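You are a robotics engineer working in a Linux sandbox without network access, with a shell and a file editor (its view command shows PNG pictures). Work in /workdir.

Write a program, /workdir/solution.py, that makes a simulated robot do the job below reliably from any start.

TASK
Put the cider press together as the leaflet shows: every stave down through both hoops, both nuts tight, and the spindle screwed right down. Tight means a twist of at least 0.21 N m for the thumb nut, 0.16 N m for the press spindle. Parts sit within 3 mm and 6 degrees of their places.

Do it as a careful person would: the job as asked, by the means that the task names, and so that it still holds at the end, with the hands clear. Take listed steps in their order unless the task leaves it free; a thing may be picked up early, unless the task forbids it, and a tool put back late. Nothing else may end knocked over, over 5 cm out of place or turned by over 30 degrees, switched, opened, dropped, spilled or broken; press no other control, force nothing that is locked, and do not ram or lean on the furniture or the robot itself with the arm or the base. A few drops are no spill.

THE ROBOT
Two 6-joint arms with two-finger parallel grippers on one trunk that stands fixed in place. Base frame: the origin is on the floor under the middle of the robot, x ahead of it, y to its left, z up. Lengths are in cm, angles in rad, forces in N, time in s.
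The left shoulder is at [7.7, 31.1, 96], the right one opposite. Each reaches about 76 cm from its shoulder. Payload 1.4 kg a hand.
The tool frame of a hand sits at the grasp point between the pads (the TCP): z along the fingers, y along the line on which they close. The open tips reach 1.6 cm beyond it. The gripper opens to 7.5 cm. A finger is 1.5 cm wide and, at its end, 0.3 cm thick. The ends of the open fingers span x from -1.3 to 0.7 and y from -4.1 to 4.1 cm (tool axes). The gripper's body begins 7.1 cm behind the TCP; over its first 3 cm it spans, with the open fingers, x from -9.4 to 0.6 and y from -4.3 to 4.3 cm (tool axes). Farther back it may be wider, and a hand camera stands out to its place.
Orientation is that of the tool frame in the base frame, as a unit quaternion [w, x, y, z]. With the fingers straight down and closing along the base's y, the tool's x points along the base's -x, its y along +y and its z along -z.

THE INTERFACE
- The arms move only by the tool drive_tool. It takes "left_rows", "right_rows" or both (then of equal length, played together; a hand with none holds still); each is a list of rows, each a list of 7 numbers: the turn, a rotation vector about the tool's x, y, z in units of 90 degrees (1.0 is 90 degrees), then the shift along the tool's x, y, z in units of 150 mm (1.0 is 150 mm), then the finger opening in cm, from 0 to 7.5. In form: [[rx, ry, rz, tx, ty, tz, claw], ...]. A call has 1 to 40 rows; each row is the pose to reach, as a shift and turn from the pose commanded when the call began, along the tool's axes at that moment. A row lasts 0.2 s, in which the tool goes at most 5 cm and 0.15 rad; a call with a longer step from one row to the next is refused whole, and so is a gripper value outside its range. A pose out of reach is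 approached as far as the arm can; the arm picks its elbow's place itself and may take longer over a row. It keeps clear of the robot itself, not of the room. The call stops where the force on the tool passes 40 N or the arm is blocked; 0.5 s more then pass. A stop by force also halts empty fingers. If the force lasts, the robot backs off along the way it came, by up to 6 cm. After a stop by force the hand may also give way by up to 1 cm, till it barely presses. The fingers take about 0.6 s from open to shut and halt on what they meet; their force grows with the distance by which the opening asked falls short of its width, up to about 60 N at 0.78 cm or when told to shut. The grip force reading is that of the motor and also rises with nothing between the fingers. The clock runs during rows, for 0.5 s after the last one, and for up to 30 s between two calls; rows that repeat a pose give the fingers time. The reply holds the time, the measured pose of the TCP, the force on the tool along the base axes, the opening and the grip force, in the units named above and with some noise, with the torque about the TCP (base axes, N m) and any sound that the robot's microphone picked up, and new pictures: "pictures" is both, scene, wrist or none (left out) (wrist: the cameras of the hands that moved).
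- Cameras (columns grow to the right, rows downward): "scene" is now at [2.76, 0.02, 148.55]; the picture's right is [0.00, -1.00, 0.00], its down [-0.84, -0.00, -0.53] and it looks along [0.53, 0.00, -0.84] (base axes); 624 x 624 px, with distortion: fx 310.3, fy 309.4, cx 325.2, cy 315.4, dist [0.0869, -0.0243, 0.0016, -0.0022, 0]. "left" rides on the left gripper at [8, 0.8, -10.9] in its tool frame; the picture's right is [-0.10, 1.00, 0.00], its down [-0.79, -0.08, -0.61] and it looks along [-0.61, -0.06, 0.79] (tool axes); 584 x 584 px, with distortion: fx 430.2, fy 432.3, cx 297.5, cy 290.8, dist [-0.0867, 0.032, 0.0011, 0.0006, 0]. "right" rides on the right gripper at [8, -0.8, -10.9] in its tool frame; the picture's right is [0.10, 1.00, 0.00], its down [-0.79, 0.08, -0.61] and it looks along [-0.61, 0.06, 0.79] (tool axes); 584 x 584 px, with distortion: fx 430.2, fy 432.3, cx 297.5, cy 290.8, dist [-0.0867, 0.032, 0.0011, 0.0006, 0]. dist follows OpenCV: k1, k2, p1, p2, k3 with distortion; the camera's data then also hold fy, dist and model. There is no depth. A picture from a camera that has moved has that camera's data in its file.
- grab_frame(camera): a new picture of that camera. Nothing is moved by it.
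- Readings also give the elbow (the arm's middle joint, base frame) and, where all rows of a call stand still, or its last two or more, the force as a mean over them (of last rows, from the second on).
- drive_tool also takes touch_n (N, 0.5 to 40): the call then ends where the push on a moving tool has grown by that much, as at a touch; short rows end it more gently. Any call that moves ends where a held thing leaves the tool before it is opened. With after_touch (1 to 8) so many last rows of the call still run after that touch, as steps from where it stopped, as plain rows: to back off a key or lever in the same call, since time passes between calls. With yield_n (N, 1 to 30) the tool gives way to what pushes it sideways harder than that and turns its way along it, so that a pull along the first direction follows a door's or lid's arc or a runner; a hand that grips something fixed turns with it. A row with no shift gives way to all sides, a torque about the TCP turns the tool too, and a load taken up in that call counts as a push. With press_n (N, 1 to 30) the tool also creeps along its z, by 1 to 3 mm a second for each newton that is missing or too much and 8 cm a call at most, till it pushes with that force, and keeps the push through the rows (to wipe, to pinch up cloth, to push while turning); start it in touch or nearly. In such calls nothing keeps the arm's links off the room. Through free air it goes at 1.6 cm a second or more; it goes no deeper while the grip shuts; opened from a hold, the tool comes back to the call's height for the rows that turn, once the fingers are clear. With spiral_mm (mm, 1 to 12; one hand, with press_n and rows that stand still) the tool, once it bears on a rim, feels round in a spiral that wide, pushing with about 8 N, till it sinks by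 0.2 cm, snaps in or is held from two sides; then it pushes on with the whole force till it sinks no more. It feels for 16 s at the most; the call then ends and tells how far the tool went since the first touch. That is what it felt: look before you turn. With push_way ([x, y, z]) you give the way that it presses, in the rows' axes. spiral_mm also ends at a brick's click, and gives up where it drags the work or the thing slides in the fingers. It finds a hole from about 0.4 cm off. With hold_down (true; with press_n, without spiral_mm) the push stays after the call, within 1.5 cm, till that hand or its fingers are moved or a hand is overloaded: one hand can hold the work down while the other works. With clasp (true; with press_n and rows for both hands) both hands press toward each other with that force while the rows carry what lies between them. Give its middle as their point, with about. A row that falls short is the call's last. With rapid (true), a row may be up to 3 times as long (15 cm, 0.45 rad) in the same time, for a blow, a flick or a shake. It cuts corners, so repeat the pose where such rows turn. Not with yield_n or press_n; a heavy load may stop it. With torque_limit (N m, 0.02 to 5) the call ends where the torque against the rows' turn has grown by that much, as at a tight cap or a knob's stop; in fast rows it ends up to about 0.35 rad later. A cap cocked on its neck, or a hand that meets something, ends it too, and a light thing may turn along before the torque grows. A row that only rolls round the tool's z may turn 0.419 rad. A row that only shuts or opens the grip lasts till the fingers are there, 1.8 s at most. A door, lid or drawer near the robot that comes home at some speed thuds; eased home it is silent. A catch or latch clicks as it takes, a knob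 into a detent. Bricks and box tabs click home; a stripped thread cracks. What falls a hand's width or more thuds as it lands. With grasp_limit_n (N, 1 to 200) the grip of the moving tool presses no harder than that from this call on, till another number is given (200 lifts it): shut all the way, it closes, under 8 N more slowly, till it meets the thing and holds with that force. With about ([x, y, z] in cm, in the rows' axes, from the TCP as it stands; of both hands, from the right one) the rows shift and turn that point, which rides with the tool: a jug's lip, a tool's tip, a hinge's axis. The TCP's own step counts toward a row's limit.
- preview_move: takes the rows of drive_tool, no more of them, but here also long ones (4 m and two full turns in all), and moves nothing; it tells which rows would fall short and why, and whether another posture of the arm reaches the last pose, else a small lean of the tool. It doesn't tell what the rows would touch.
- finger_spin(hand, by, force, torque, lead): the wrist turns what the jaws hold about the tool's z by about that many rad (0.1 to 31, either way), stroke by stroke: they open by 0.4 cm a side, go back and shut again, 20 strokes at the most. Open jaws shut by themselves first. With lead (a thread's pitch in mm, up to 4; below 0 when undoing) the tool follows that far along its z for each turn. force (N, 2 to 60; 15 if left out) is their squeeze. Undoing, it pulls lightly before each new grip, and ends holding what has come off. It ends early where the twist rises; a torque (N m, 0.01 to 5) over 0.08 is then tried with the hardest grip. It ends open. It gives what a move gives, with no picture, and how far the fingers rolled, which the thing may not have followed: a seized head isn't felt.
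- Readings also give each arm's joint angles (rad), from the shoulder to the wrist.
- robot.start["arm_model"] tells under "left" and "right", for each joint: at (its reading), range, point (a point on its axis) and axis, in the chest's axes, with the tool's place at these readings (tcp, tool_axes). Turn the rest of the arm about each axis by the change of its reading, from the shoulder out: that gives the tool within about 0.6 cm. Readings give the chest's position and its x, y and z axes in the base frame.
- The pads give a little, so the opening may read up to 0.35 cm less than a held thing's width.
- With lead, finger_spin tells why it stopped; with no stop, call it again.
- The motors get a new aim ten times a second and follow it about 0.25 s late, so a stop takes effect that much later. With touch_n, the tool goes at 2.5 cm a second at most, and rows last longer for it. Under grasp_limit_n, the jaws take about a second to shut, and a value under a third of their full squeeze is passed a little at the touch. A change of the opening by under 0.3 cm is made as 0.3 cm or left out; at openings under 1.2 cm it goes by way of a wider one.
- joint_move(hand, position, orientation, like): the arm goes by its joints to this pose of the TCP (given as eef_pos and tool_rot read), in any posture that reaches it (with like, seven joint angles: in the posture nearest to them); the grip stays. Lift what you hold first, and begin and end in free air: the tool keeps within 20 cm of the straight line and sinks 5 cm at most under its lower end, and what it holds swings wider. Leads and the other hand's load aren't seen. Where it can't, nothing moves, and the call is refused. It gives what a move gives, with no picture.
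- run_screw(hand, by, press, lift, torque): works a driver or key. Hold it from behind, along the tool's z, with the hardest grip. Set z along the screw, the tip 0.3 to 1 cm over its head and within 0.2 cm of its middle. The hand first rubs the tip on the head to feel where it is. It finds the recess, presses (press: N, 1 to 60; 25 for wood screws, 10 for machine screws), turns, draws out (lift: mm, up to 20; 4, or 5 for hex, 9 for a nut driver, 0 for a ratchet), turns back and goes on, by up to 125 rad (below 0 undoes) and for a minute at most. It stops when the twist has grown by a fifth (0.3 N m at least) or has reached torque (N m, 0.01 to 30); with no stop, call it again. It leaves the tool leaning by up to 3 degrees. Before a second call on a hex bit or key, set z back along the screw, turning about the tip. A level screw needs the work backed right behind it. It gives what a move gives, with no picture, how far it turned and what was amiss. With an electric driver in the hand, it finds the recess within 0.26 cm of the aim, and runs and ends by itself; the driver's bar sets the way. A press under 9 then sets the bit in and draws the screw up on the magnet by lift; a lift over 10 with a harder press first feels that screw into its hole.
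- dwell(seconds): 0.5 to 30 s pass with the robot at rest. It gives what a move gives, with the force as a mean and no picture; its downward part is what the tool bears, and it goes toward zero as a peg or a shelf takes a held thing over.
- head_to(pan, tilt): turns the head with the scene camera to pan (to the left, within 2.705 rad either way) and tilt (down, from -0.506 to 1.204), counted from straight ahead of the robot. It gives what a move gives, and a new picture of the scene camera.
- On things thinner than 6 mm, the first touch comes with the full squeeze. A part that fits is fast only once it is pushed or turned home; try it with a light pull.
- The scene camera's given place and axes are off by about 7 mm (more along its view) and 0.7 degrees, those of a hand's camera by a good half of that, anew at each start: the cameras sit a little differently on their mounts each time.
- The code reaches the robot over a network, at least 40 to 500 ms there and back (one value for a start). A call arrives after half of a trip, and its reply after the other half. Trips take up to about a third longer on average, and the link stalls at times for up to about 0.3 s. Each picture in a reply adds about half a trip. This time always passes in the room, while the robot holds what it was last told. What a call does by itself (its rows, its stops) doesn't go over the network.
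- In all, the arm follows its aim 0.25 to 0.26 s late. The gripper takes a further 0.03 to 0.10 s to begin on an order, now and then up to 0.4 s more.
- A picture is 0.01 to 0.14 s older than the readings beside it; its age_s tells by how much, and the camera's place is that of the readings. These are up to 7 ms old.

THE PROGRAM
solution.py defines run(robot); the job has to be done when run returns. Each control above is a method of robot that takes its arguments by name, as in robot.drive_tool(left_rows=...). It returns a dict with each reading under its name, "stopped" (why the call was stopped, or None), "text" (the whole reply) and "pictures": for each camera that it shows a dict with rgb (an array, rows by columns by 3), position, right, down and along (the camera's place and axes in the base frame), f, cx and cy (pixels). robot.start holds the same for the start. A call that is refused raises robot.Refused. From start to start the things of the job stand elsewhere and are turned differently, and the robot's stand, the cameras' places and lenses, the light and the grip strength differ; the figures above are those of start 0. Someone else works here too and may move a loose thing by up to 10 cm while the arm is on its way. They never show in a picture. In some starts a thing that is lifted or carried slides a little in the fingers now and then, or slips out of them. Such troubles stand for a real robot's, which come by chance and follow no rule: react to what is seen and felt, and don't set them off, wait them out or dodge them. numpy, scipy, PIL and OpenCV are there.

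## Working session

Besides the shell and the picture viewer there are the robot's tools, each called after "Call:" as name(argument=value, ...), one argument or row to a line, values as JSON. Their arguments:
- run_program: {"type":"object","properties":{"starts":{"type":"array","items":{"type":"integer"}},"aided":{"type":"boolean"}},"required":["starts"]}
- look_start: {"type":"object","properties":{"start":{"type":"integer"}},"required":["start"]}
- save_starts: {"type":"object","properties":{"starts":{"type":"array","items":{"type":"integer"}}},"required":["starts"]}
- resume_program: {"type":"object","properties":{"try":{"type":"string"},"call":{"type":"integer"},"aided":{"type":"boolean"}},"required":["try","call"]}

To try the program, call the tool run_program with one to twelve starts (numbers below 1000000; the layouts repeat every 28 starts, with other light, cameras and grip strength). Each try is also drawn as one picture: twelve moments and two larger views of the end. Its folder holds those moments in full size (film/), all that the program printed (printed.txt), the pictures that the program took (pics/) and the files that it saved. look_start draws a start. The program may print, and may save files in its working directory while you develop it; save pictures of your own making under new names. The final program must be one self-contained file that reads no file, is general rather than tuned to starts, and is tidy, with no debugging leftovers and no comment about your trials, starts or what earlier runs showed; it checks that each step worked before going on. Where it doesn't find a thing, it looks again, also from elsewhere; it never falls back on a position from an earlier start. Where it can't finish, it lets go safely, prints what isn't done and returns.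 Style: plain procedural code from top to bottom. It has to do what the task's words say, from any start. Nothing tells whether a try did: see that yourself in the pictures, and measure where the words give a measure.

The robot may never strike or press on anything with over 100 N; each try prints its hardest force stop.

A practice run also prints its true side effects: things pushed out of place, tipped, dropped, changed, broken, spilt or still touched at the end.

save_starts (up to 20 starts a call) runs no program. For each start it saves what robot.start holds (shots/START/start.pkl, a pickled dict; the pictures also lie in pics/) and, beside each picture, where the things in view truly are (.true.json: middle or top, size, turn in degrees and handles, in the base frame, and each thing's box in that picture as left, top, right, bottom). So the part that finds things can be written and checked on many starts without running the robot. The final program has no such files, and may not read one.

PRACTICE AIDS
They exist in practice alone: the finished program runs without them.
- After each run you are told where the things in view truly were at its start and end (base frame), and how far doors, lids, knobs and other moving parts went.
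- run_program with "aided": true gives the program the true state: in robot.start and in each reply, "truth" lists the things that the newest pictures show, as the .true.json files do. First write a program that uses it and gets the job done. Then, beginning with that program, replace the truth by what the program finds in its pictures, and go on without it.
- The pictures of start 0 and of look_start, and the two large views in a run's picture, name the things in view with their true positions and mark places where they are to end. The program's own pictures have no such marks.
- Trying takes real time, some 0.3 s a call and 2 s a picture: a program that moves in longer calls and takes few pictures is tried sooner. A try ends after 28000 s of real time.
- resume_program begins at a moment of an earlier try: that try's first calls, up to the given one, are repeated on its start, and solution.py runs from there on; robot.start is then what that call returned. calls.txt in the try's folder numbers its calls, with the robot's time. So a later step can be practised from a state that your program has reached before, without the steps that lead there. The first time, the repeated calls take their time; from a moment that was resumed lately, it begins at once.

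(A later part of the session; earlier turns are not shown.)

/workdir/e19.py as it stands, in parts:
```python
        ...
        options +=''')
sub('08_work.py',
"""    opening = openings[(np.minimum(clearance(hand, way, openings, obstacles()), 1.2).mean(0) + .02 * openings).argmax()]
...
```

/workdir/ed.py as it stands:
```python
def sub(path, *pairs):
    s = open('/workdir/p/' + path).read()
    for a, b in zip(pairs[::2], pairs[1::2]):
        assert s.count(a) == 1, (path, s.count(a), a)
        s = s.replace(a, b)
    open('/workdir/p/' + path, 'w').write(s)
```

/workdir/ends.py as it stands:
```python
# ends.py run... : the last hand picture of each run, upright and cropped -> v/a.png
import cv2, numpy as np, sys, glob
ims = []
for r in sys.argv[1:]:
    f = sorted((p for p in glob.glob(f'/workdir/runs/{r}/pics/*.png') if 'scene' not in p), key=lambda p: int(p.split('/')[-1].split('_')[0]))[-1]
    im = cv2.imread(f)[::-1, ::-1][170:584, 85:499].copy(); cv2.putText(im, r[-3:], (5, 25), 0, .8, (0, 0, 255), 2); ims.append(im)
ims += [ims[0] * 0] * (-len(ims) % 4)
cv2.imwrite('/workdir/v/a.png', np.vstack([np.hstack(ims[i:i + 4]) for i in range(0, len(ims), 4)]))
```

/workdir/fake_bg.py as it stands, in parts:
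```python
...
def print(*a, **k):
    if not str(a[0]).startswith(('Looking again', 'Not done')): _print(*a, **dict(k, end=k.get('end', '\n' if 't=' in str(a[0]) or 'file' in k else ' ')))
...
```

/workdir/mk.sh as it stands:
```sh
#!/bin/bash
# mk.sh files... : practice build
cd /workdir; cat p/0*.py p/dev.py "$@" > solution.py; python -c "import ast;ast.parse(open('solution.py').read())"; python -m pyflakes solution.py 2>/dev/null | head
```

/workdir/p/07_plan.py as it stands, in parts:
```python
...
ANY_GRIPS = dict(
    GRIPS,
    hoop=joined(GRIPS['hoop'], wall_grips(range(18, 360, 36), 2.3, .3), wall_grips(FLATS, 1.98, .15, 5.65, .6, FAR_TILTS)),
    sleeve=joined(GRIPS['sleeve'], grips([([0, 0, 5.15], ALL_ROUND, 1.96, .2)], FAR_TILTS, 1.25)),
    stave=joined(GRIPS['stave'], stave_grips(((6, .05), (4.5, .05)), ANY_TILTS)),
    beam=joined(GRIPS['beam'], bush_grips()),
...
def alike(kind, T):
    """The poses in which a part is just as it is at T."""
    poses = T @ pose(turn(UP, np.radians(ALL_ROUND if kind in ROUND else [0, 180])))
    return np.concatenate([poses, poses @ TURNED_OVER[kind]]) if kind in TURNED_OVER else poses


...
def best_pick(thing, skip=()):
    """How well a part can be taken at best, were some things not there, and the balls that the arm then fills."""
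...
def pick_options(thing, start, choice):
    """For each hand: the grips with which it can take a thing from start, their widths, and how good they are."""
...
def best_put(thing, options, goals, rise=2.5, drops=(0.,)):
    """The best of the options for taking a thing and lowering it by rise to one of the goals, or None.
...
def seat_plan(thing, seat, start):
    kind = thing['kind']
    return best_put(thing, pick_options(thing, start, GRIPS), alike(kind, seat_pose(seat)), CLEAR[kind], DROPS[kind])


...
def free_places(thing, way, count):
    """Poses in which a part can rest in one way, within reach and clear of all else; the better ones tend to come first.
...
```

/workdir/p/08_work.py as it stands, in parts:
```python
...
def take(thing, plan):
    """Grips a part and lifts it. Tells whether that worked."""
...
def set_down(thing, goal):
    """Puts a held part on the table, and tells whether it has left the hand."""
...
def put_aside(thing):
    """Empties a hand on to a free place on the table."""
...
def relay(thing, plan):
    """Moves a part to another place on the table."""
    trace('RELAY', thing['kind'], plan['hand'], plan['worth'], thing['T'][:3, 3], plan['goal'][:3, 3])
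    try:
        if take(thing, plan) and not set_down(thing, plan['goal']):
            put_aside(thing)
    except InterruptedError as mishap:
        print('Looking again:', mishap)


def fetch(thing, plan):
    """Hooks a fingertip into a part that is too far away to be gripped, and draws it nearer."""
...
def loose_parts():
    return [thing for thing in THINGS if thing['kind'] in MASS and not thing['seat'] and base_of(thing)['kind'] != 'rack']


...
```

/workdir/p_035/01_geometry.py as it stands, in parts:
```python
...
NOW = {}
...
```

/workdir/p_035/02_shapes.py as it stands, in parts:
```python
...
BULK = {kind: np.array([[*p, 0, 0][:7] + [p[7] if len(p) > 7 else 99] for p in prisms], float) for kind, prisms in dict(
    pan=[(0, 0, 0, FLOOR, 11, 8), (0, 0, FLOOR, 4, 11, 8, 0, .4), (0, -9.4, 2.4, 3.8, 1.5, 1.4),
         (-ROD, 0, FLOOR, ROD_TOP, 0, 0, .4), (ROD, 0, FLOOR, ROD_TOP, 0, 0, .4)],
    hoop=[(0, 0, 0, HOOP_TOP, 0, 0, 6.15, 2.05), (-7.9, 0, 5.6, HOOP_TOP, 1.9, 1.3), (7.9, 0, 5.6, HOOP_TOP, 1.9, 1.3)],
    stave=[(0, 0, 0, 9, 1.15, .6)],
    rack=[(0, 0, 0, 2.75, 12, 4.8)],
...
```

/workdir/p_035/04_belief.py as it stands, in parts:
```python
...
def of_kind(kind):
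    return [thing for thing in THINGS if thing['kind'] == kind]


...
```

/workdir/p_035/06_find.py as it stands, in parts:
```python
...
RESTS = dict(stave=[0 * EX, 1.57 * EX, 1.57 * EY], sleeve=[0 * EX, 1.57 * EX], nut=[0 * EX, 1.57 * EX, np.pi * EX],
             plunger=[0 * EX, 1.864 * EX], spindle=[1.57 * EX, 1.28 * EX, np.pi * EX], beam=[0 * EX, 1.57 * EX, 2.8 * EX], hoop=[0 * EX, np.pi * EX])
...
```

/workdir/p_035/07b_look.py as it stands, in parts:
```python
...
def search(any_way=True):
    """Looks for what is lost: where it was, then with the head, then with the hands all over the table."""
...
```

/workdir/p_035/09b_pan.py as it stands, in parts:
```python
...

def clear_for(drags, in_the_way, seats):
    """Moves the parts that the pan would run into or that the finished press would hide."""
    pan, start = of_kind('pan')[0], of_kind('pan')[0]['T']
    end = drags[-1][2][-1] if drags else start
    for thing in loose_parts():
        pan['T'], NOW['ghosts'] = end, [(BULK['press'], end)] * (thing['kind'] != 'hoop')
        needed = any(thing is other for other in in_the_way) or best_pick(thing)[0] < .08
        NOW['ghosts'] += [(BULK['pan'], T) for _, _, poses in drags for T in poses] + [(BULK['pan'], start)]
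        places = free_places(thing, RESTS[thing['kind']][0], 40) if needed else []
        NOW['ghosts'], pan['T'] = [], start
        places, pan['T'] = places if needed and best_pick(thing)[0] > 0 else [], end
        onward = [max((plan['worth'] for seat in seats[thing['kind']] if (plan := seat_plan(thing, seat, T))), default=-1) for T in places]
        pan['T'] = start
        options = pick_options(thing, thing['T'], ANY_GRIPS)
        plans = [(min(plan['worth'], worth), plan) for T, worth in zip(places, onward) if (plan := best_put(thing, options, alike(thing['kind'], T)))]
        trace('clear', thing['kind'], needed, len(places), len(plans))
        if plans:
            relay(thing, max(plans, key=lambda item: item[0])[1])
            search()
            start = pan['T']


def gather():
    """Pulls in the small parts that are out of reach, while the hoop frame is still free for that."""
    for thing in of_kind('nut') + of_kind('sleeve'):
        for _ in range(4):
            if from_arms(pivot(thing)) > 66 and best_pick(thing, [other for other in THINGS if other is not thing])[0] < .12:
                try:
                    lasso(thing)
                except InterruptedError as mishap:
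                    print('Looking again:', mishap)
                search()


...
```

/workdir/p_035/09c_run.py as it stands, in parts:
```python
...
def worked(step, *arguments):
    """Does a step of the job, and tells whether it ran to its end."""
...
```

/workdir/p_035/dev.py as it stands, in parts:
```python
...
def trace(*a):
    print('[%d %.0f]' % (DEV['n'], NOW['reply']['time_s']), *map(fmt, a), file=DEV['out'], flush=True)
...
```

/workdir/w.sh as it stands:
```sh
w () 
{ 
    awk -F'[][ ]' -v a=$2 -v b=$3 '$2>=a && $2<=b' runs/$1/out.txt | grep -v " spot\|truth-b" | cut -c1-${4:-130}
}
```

```bash
cd /workdir; export OMP_NUM_THREADS=1; cat > e20.py <<'E'
from ed import sub
import re
s=open('p/09b_pan.py').read()
a=s.index('def clear_for('); b=s.index('def gather(')
s=s[:a]+'''def clearing_plan(thing, drags, in_the_way, seats):
    """The best move of a part if the pan would run into it or the finished press would hide it, or None."""
    pan, start = of_kind('pan')[0], of_kind('pan')[0]['T']
    end = drags[-1][2][-1] if drags else start
    pan['T'], NOW['ghosts'] = end, [(BULK['press'], end)] * (thing['kind'] != 'hoop')
    needed = any(thing is other for other in in_the_way) or best_pick(thing)[0] < .08
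    NOW['ghosts'] += [(BULK['pan'], T) for _, _, poses in drags for T in poses] + [(BULK['pan'], start)]
    places = free_places(thing, RESTS[thing['kind']][0], 40) if needed else []
    NOW['ghosts'], pan['T'] = [], start
    options, pan['T'] = pick_options(thing, thing['T'], ANY_GRIPS) if needed else [], end
    places = places if options else []
    onward = [max((plan['worth'] for seat in seats[thing['kind']] if (plan := seat_plan(thing, seat, T))), default=-1) for T in places]
    pan['T'] = start
    plans = [dict(plan, worth=min(plan['worth'], worth)) for T, worth in zip(places, onward)
             if (plan := best_put(thing, options, alike(thing['kind'], T)))]
    trace('clear', thing['kind'], needed, len(places), len(plans))
    return max(plans, key=lambda plan: plan['worth'], default=None)


'''+s[b:]
s=s.replace("""        clear_for(drags, in_the_way, seats)
""","""        for thing in loose_parts():
            for _ in range(3):
                plan = clearing_plan(thing, drags, in_the_way, seats)
                settled = not plan or relay(thing, plan)
                search()
                if settled:
                    break
""")
open('p/09b_pan.py','w').write(s)
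sub('08_work.py',
'''    """Moves a part to another place on the table."""''','''    """Moves a part to another place on the table, and tells whether that worked."""''',
"""        if take(thing, plan) and not set_down(thing, plan['goal']):
            put_aside(thing)
    except InterruptedError as mishap:
        print('Looking again:', mishap)


def fetch""","""        taken = take(thing, plan)
        if taken and not set_down(thing, plan['goal']):
            put_aside(thing)
        return taken
    except InterruptedError as mishap:
        print('Looking again:', mishap)
        return False


def fetch""")
E
python e20.py; grep -h "STOP" runs/035_*/out.txt | cut -c1-200; grep -l "STOP.*force" runs/035_*/out.txt; source w.sh; w 035_start210 92 104 140; python ends.py $(cd runs; ls -d 035_*)
```

```text
[118 304] STOP (right) right hand out of reach, approached as far as the arm can ((1.40 -1.10 -0.20))
[119 306] STOP (right) right hand out of reach, approached as far as the arm can ((1.70 1.10 -1.00))
[121 308] STOP (right) right hand out of reach, approached as far as the arm can ((0.40 0.20 -0.40))
[89 216] STOP (left) stopped in row 10 (left hand): the force on the tool passed its limit at 40 N (the readings are from after the stop); the commanded pose is now the me ((-2.50 5.40 1.30))
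[93 225] STOP (right) right hand out of reach, approached as far as the arm can ((-6.20 -1.80 -3.40))
[95 229] STOP (right) right hand out of reach, approached as far as the arm can ((2.80 0.30 1.80))
[438 826] STOP (left) stopped in row 7 (left hand): the held thing left the tool; the commanded pose is now the measured one ((1.50 -0.90 -0.50))
[651 1221] STOP (right) stopped in row 3 (right hand): the held thing left the tool; the commanded pose is now the measured one ((-0.20 0.50 -0.60))
[832 1665] STOP (left) left hand out of reach, approached as far as the arm can ((2.10 -1.90 0.40))
[98 214] STOP (right) stopped in row 7 (right hand): the force on the tool passed its limit at 40 N (the readings are from after the stop); the commanded pose is now the me ((-3.30 0.60 0.80))
runs/035_start205/out.txt
runs/035_start210/out.txt
[93 206]   see28 r pan:730/0.52 |u|=1.9
[95 208]   see29 r pan:770/0.52 |u|=1.1
[96 211] at grip pan [-0.03 -0.01 0.01 -0.00 0.00 -0.00] (-1.70 0.30 0.50)
[97 212] width 0.58 0.78 3.58 55.50
[98 212] newkey stops so far 1, the hardest at 40 N
[98 212] newkey stopped in row 7 (right hand) the force on the tool passed its limit at 40 N (the readings are from after the 
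[98 214] STOP (right) stopped in row 7 (right hand): the force on the tool passed its limit at 40 N (the readings are from after the stop); 
[98 214] pulled (-3.30 0.60 0.80) [-0.00 0.00 -0.00 0.00 -0.00 -0.00]
[104 223]   see30 r lea:46/0.55 rac:93/0.71 sta:75/0.49 sta:27/0.48 sta:17/0.37 bea:45/0.78 plu:30/0.68 blo:40/0.67 spi:45/0.57 sle:43/0.75 
```

View /workdir/v/a.png

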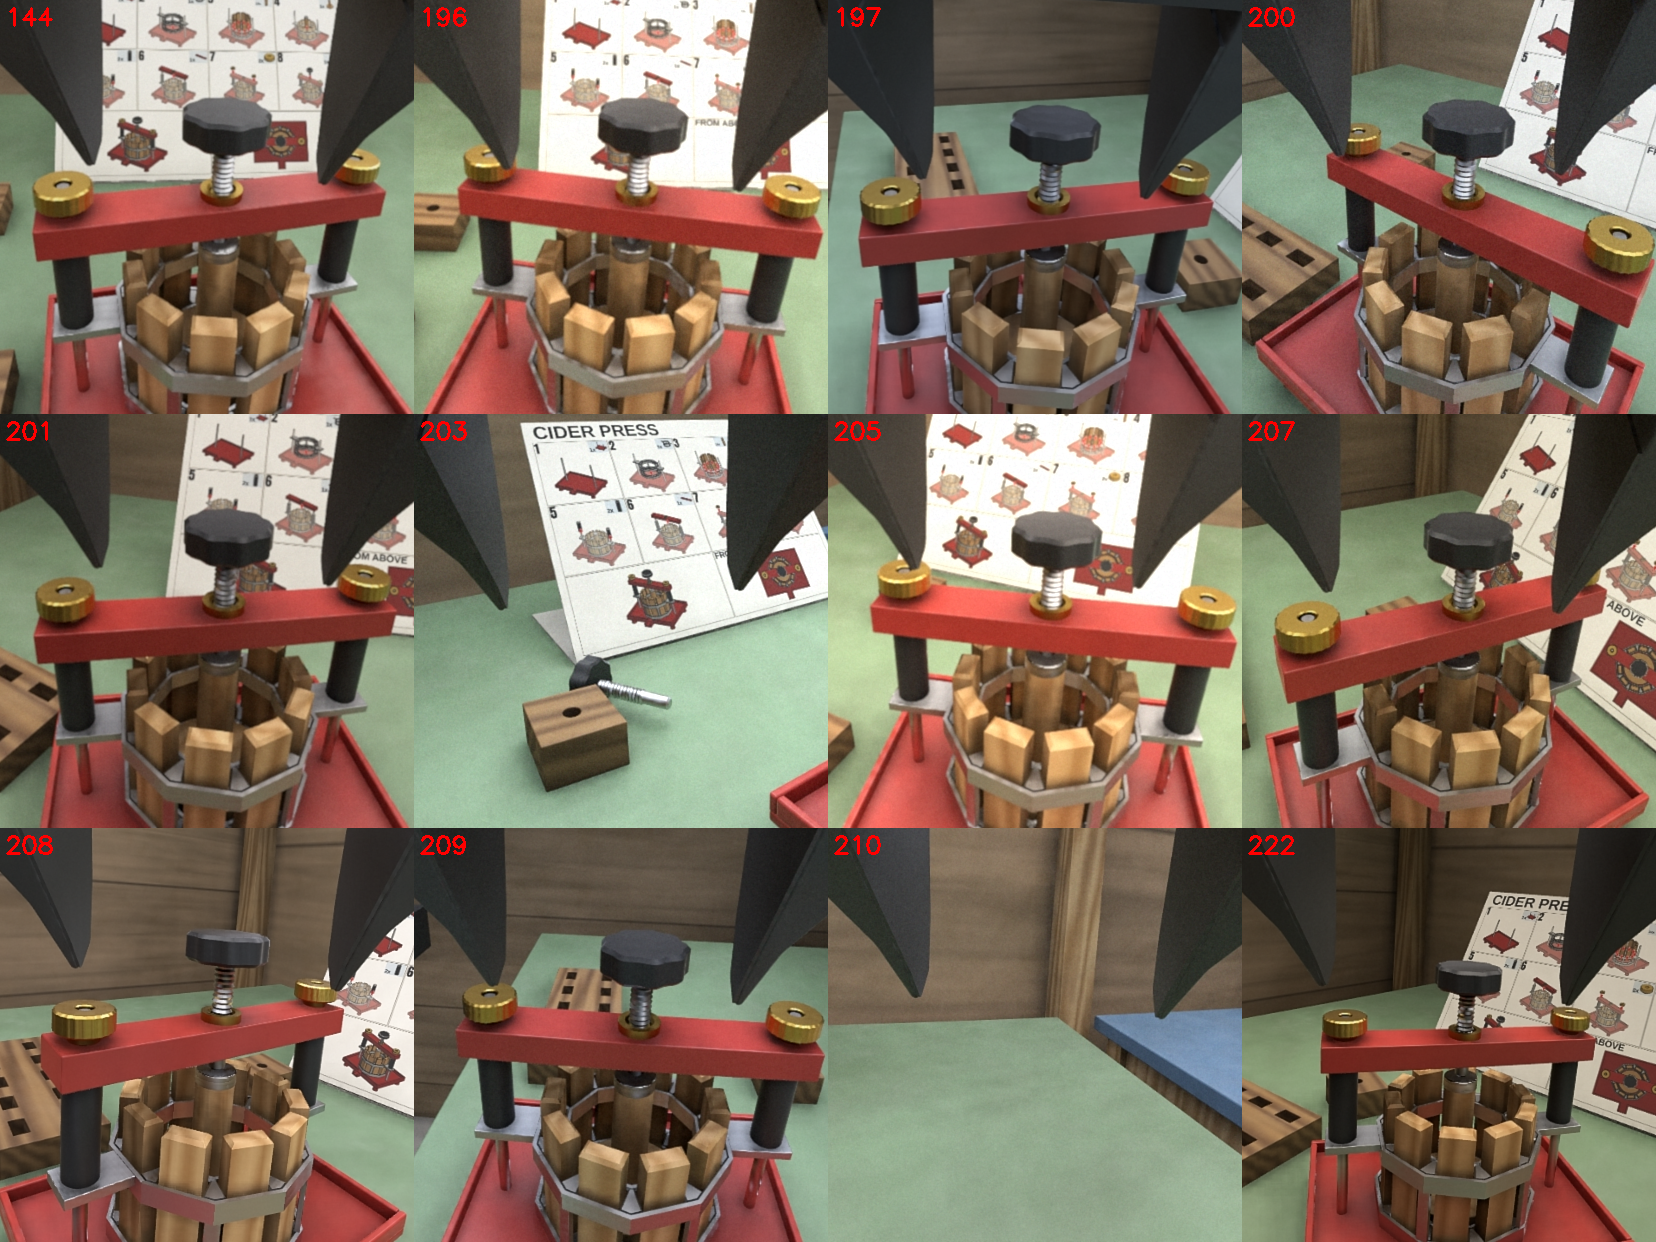

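```bash
cd /workdir; for r in 205 210; do echo == $r; grep -h "DRAG\|pulled\|pan at\|STOP\|at grip pan" runs/035_start$r/out.txt | cut -c1-150 | head -24; done; grep -h "pulled" runs/03[345]_*/out.txt | sed 's/.*pulled (//; s/).*//' | awk '{print int(sqrt($1*$1+$2*$2+$3*$3))}' | sort -n | uniq -c | tr '\n' ';'; grep -c "STOP.*force" runs/03[345]_*/out.txt | grep -v ":0"
```

```text
== 205
[39 61] DRAGS 0 22.93 ((-8.50 [-8.49 -8.49]) (8.50 [-11.59 3.11]) (-8.50 [0.00 6.00])) 6.64 (plunger sleeve)
[65 157] DRAG 8.50 [-11.59 -3.11 0.00] (right 0.02)
[70 174] at grip pan [0.11 -0.08 0.12 0.00 -0.00 -0.00] (-4.30 -0.90 0.50)
[73 181] pulled (7.60 2.00 -4.40) [0.29 -0.75 -0.99 -0.04 0.00 -0.03]
[81 193] pan at [57.39 -1.05 73.96] [1.43 -0.21 -0.03 -0.00 0.00 -0.14] 21.59
[81 193] DRAG 8.50 [-1.55 -5.80 0.00] (left 0.02)
[87 212] at grip pan [0.05 0.00 0.14 -0.00 -0.01 0.00] (-2.20 2.00 0.10)
[89 216] STOP (left) stopped in row 10 (left hand): the force on the tool passed its limit at 40 N (the readings are from after the stop); the command
[89 216] pulled (-2.50 5.40 1.30) [0.00 -0.00 0.00 0.00 0.00 0.00]
[93 225] STOP (right) right hand out of reach, approached as far as the arm can ((-6.20 -1.80 -3.40))
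[95 229] STOP (right) right hand out of reach, approached as far as the arm can ((2.80 0.30 1.80))
[102 242] pan at [56.27 -2.03 73.86] [-0.71 0.96 -0.13 -0.00 0.00 0.08] 19.91
[102 242] DRAG -8.50 [-8.49 8.49 0.00] (left 0.02)
[107 260] at grip pan [-0.01 -0.13 0.14 0.00 -0.00 -0.00] (-3.70 1.30 2.30)
[110 267] pulled (-8.00 -9.40 -0.20) [-1.71 -1.57 -0.99 -0.01 0.05 -0.10]
[119 284] pan at [51.84 4.27 73.90] [1.40 -0.82 0.04 -0.00 0.00 0.06] 7.40
== 210
[60 106] DRAGS 1 20.77 ((-8.50 [-2.33 -8.69]) (8.50 [0.00 -12.00])) 26.13 (plunger)
[73 146] DRAG -8.50 [-2.33 -8.69 0.00] (right 0.02)
[78 162] at grip pan [-0.07 -0.07 -0.04 -0.00 -0.00 -0.00] (-1.10 0.00 0.70)
[81 169] pulled (-12.40 6.50 4.00) [-1.55 1.30 -1.27 0.01 0.07 0.08]
[90 188] pan at [54.30 -15.14 74.00] [-0.26 1.14 -0.02 -0.00 0.01 0.12] 21.09
[90 188] DRAG -8.50 [6.00 -10.39 0.00] (right 0.02)
[96 211] at grip pan [-0.03 -0.01 0.01 -0.00 0.00 -0.00] (-1.70 0.30 0.50)
[98 214] STOP (right) stopped in row 7 (right hand): the force on the tool passed its limit at 40 N (the readings are from after the stop); the comman
[98 214] pulled (-3.30 0.60 0.80) [-0.00 0.00 -0.00 0.00 -0.00 -0.00]
[106 227] pan at [54.60 -15.87 73.92] [-0.53 0.11 -0.09 -0.00 -0.00 -0.01] 22.67
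[106 227] DRAG -8.50 [6.00 -10.39 0.00] (right 0.02)
[111 244] at grip pan [-0.19 -0.11 0.03 -0.00 0.00 0.00] (-1.30 0.10 0.50)
[114 251] pulled (-9.30 4.70 1.10) [-0.59 0.41 -0.47 0.01 0.03 0.01]
[128 281] pan at [56.10 -22.96 73.92] [-1.65 0.80 -0.02 -0.00 0.00 0.11] 27.25
[128 281] DRAG 8.50 [-2.33 8.69 0.00] (right 0.02)
[133 298] at grip pan [-0.03 -0.01 -0.01 0.00 -0.00 -0.00] (-2.00 -0.40 0.00)
[136 305] pulled (-5.80 -14.90 -0.60) [-0.54 -2.95 -0.52 -0.05 0.01 -0.11]
[144 320] pan at [54.23 -15.29 73.95] [-0.77 0.13 0.00 0.00 0.01 -0.13] 20.13
[144 320] DRAG -8.50 [0.00 -9.00 0.00] (right 0.02)
[149 338] at grip pan [-0.13 -0.02 -0.03 -0.00 0.00 -0.00] (-1.50 -0.50 0.80)
[152 345] pulled (-15.50 12.20 3.80) [-1.53 2.52 -1.06 0.05 0.06 0.11]
[166 379] pan at [47.17 -24.45 74.00] [-5.85 -0.89 0.03 0.01 -0.00 0.70] 23.58
[166 379] DRAGS 0 23.58 ((8.50 [3.11 11.59]) (-8.50 [-5.80 -1.55]) (8.50 [-0.78 2.90])) 9.74 ()
[179 418] DRAG 8.50 [3.11 11.59 0.00] (left 0.02)
      1 3;      6 4;      4 5;      4 6;      2 7;      1 8;      6 9;      9 10;      8 11;     11 12;      9 13;      8 14;      7 15;      6 16;      2 17;      3 18;      2 19;      3 20;      1 21;runs/035_start205/out.txt:1
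runs/035_start210/out.txt:1
```

```bash
cd /workdir; export OMP_NUM_THREADS=1; cat fk.sh; time ./fk.sh 7:1 4:2 14:3 18:4 2>&1 | tail -30 | cut -c1-170
```

```text
#!/bin/bash
# fk.sh layout[:seed]... : fake on two cores
cd /workdir; export OMP_NUM_THREADS=1
printf '%s\n' "$@" | xargs -P 2 -I{} bash -c 'a={}; k=${a%%:*}; [[ $a == *:* ]] && export SEED=${a##*:}; timeout 1500 python fake.py $k > /tmp/fk_$a.txt 2>&1; cat /tmp/fk_$a.txt | tr -d "\n\047" | sed "s/The press is put together./OK/; s/fell \[\] //; s/moved \[\] //; s/reach 0//; s/fetch 0 //; s/lasso 0 //" | cut -c1-300; echo' | grep .
7 1 OK    t=1113 calls=416 pics=233 cpu=53 awk 6.4 drags 2 relays [spindle] minworth 0.25 drops [1.2] strokes [70, 200, 70, 130] 
4 2 OK    t=1209 calls=441 pics=252 cpu=115 awk 5.6 drags 3 lasso 5 relays [plunger, beam, spindle] minworth 0.46 drops [1.2, 1.2] strokes [150, 160, 150, 120] 
18 4 OK    t=1048 calls=396 pics=223 cpu=34 awk 11.3 drags 0 relays [] minworth 0.27 drops [0.6, 1.2, 1.8, 1.8] strokes [160, 60, 170, 110] 
14 3 OK    t=1175 calls=435 pics=249 cpu=103 awk 13.6 drags 3 lasso 1 relays [plunger, spindle, beam] minworth -0.08 drops [1.8, 1.8, 1.2, 0.6] strokes [120, 200, 120, 14
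real	2m39.646s
user	5m1.306s
sys	0m5.539s
```

```bash
cd /workdir; ./mk.sh; rm -rf p_036; cp -r p p_036; df -h . | tail -1; du -sh runs
```

```text
/dev/vda        252G   16G   66G  19% /
13G	runs
```

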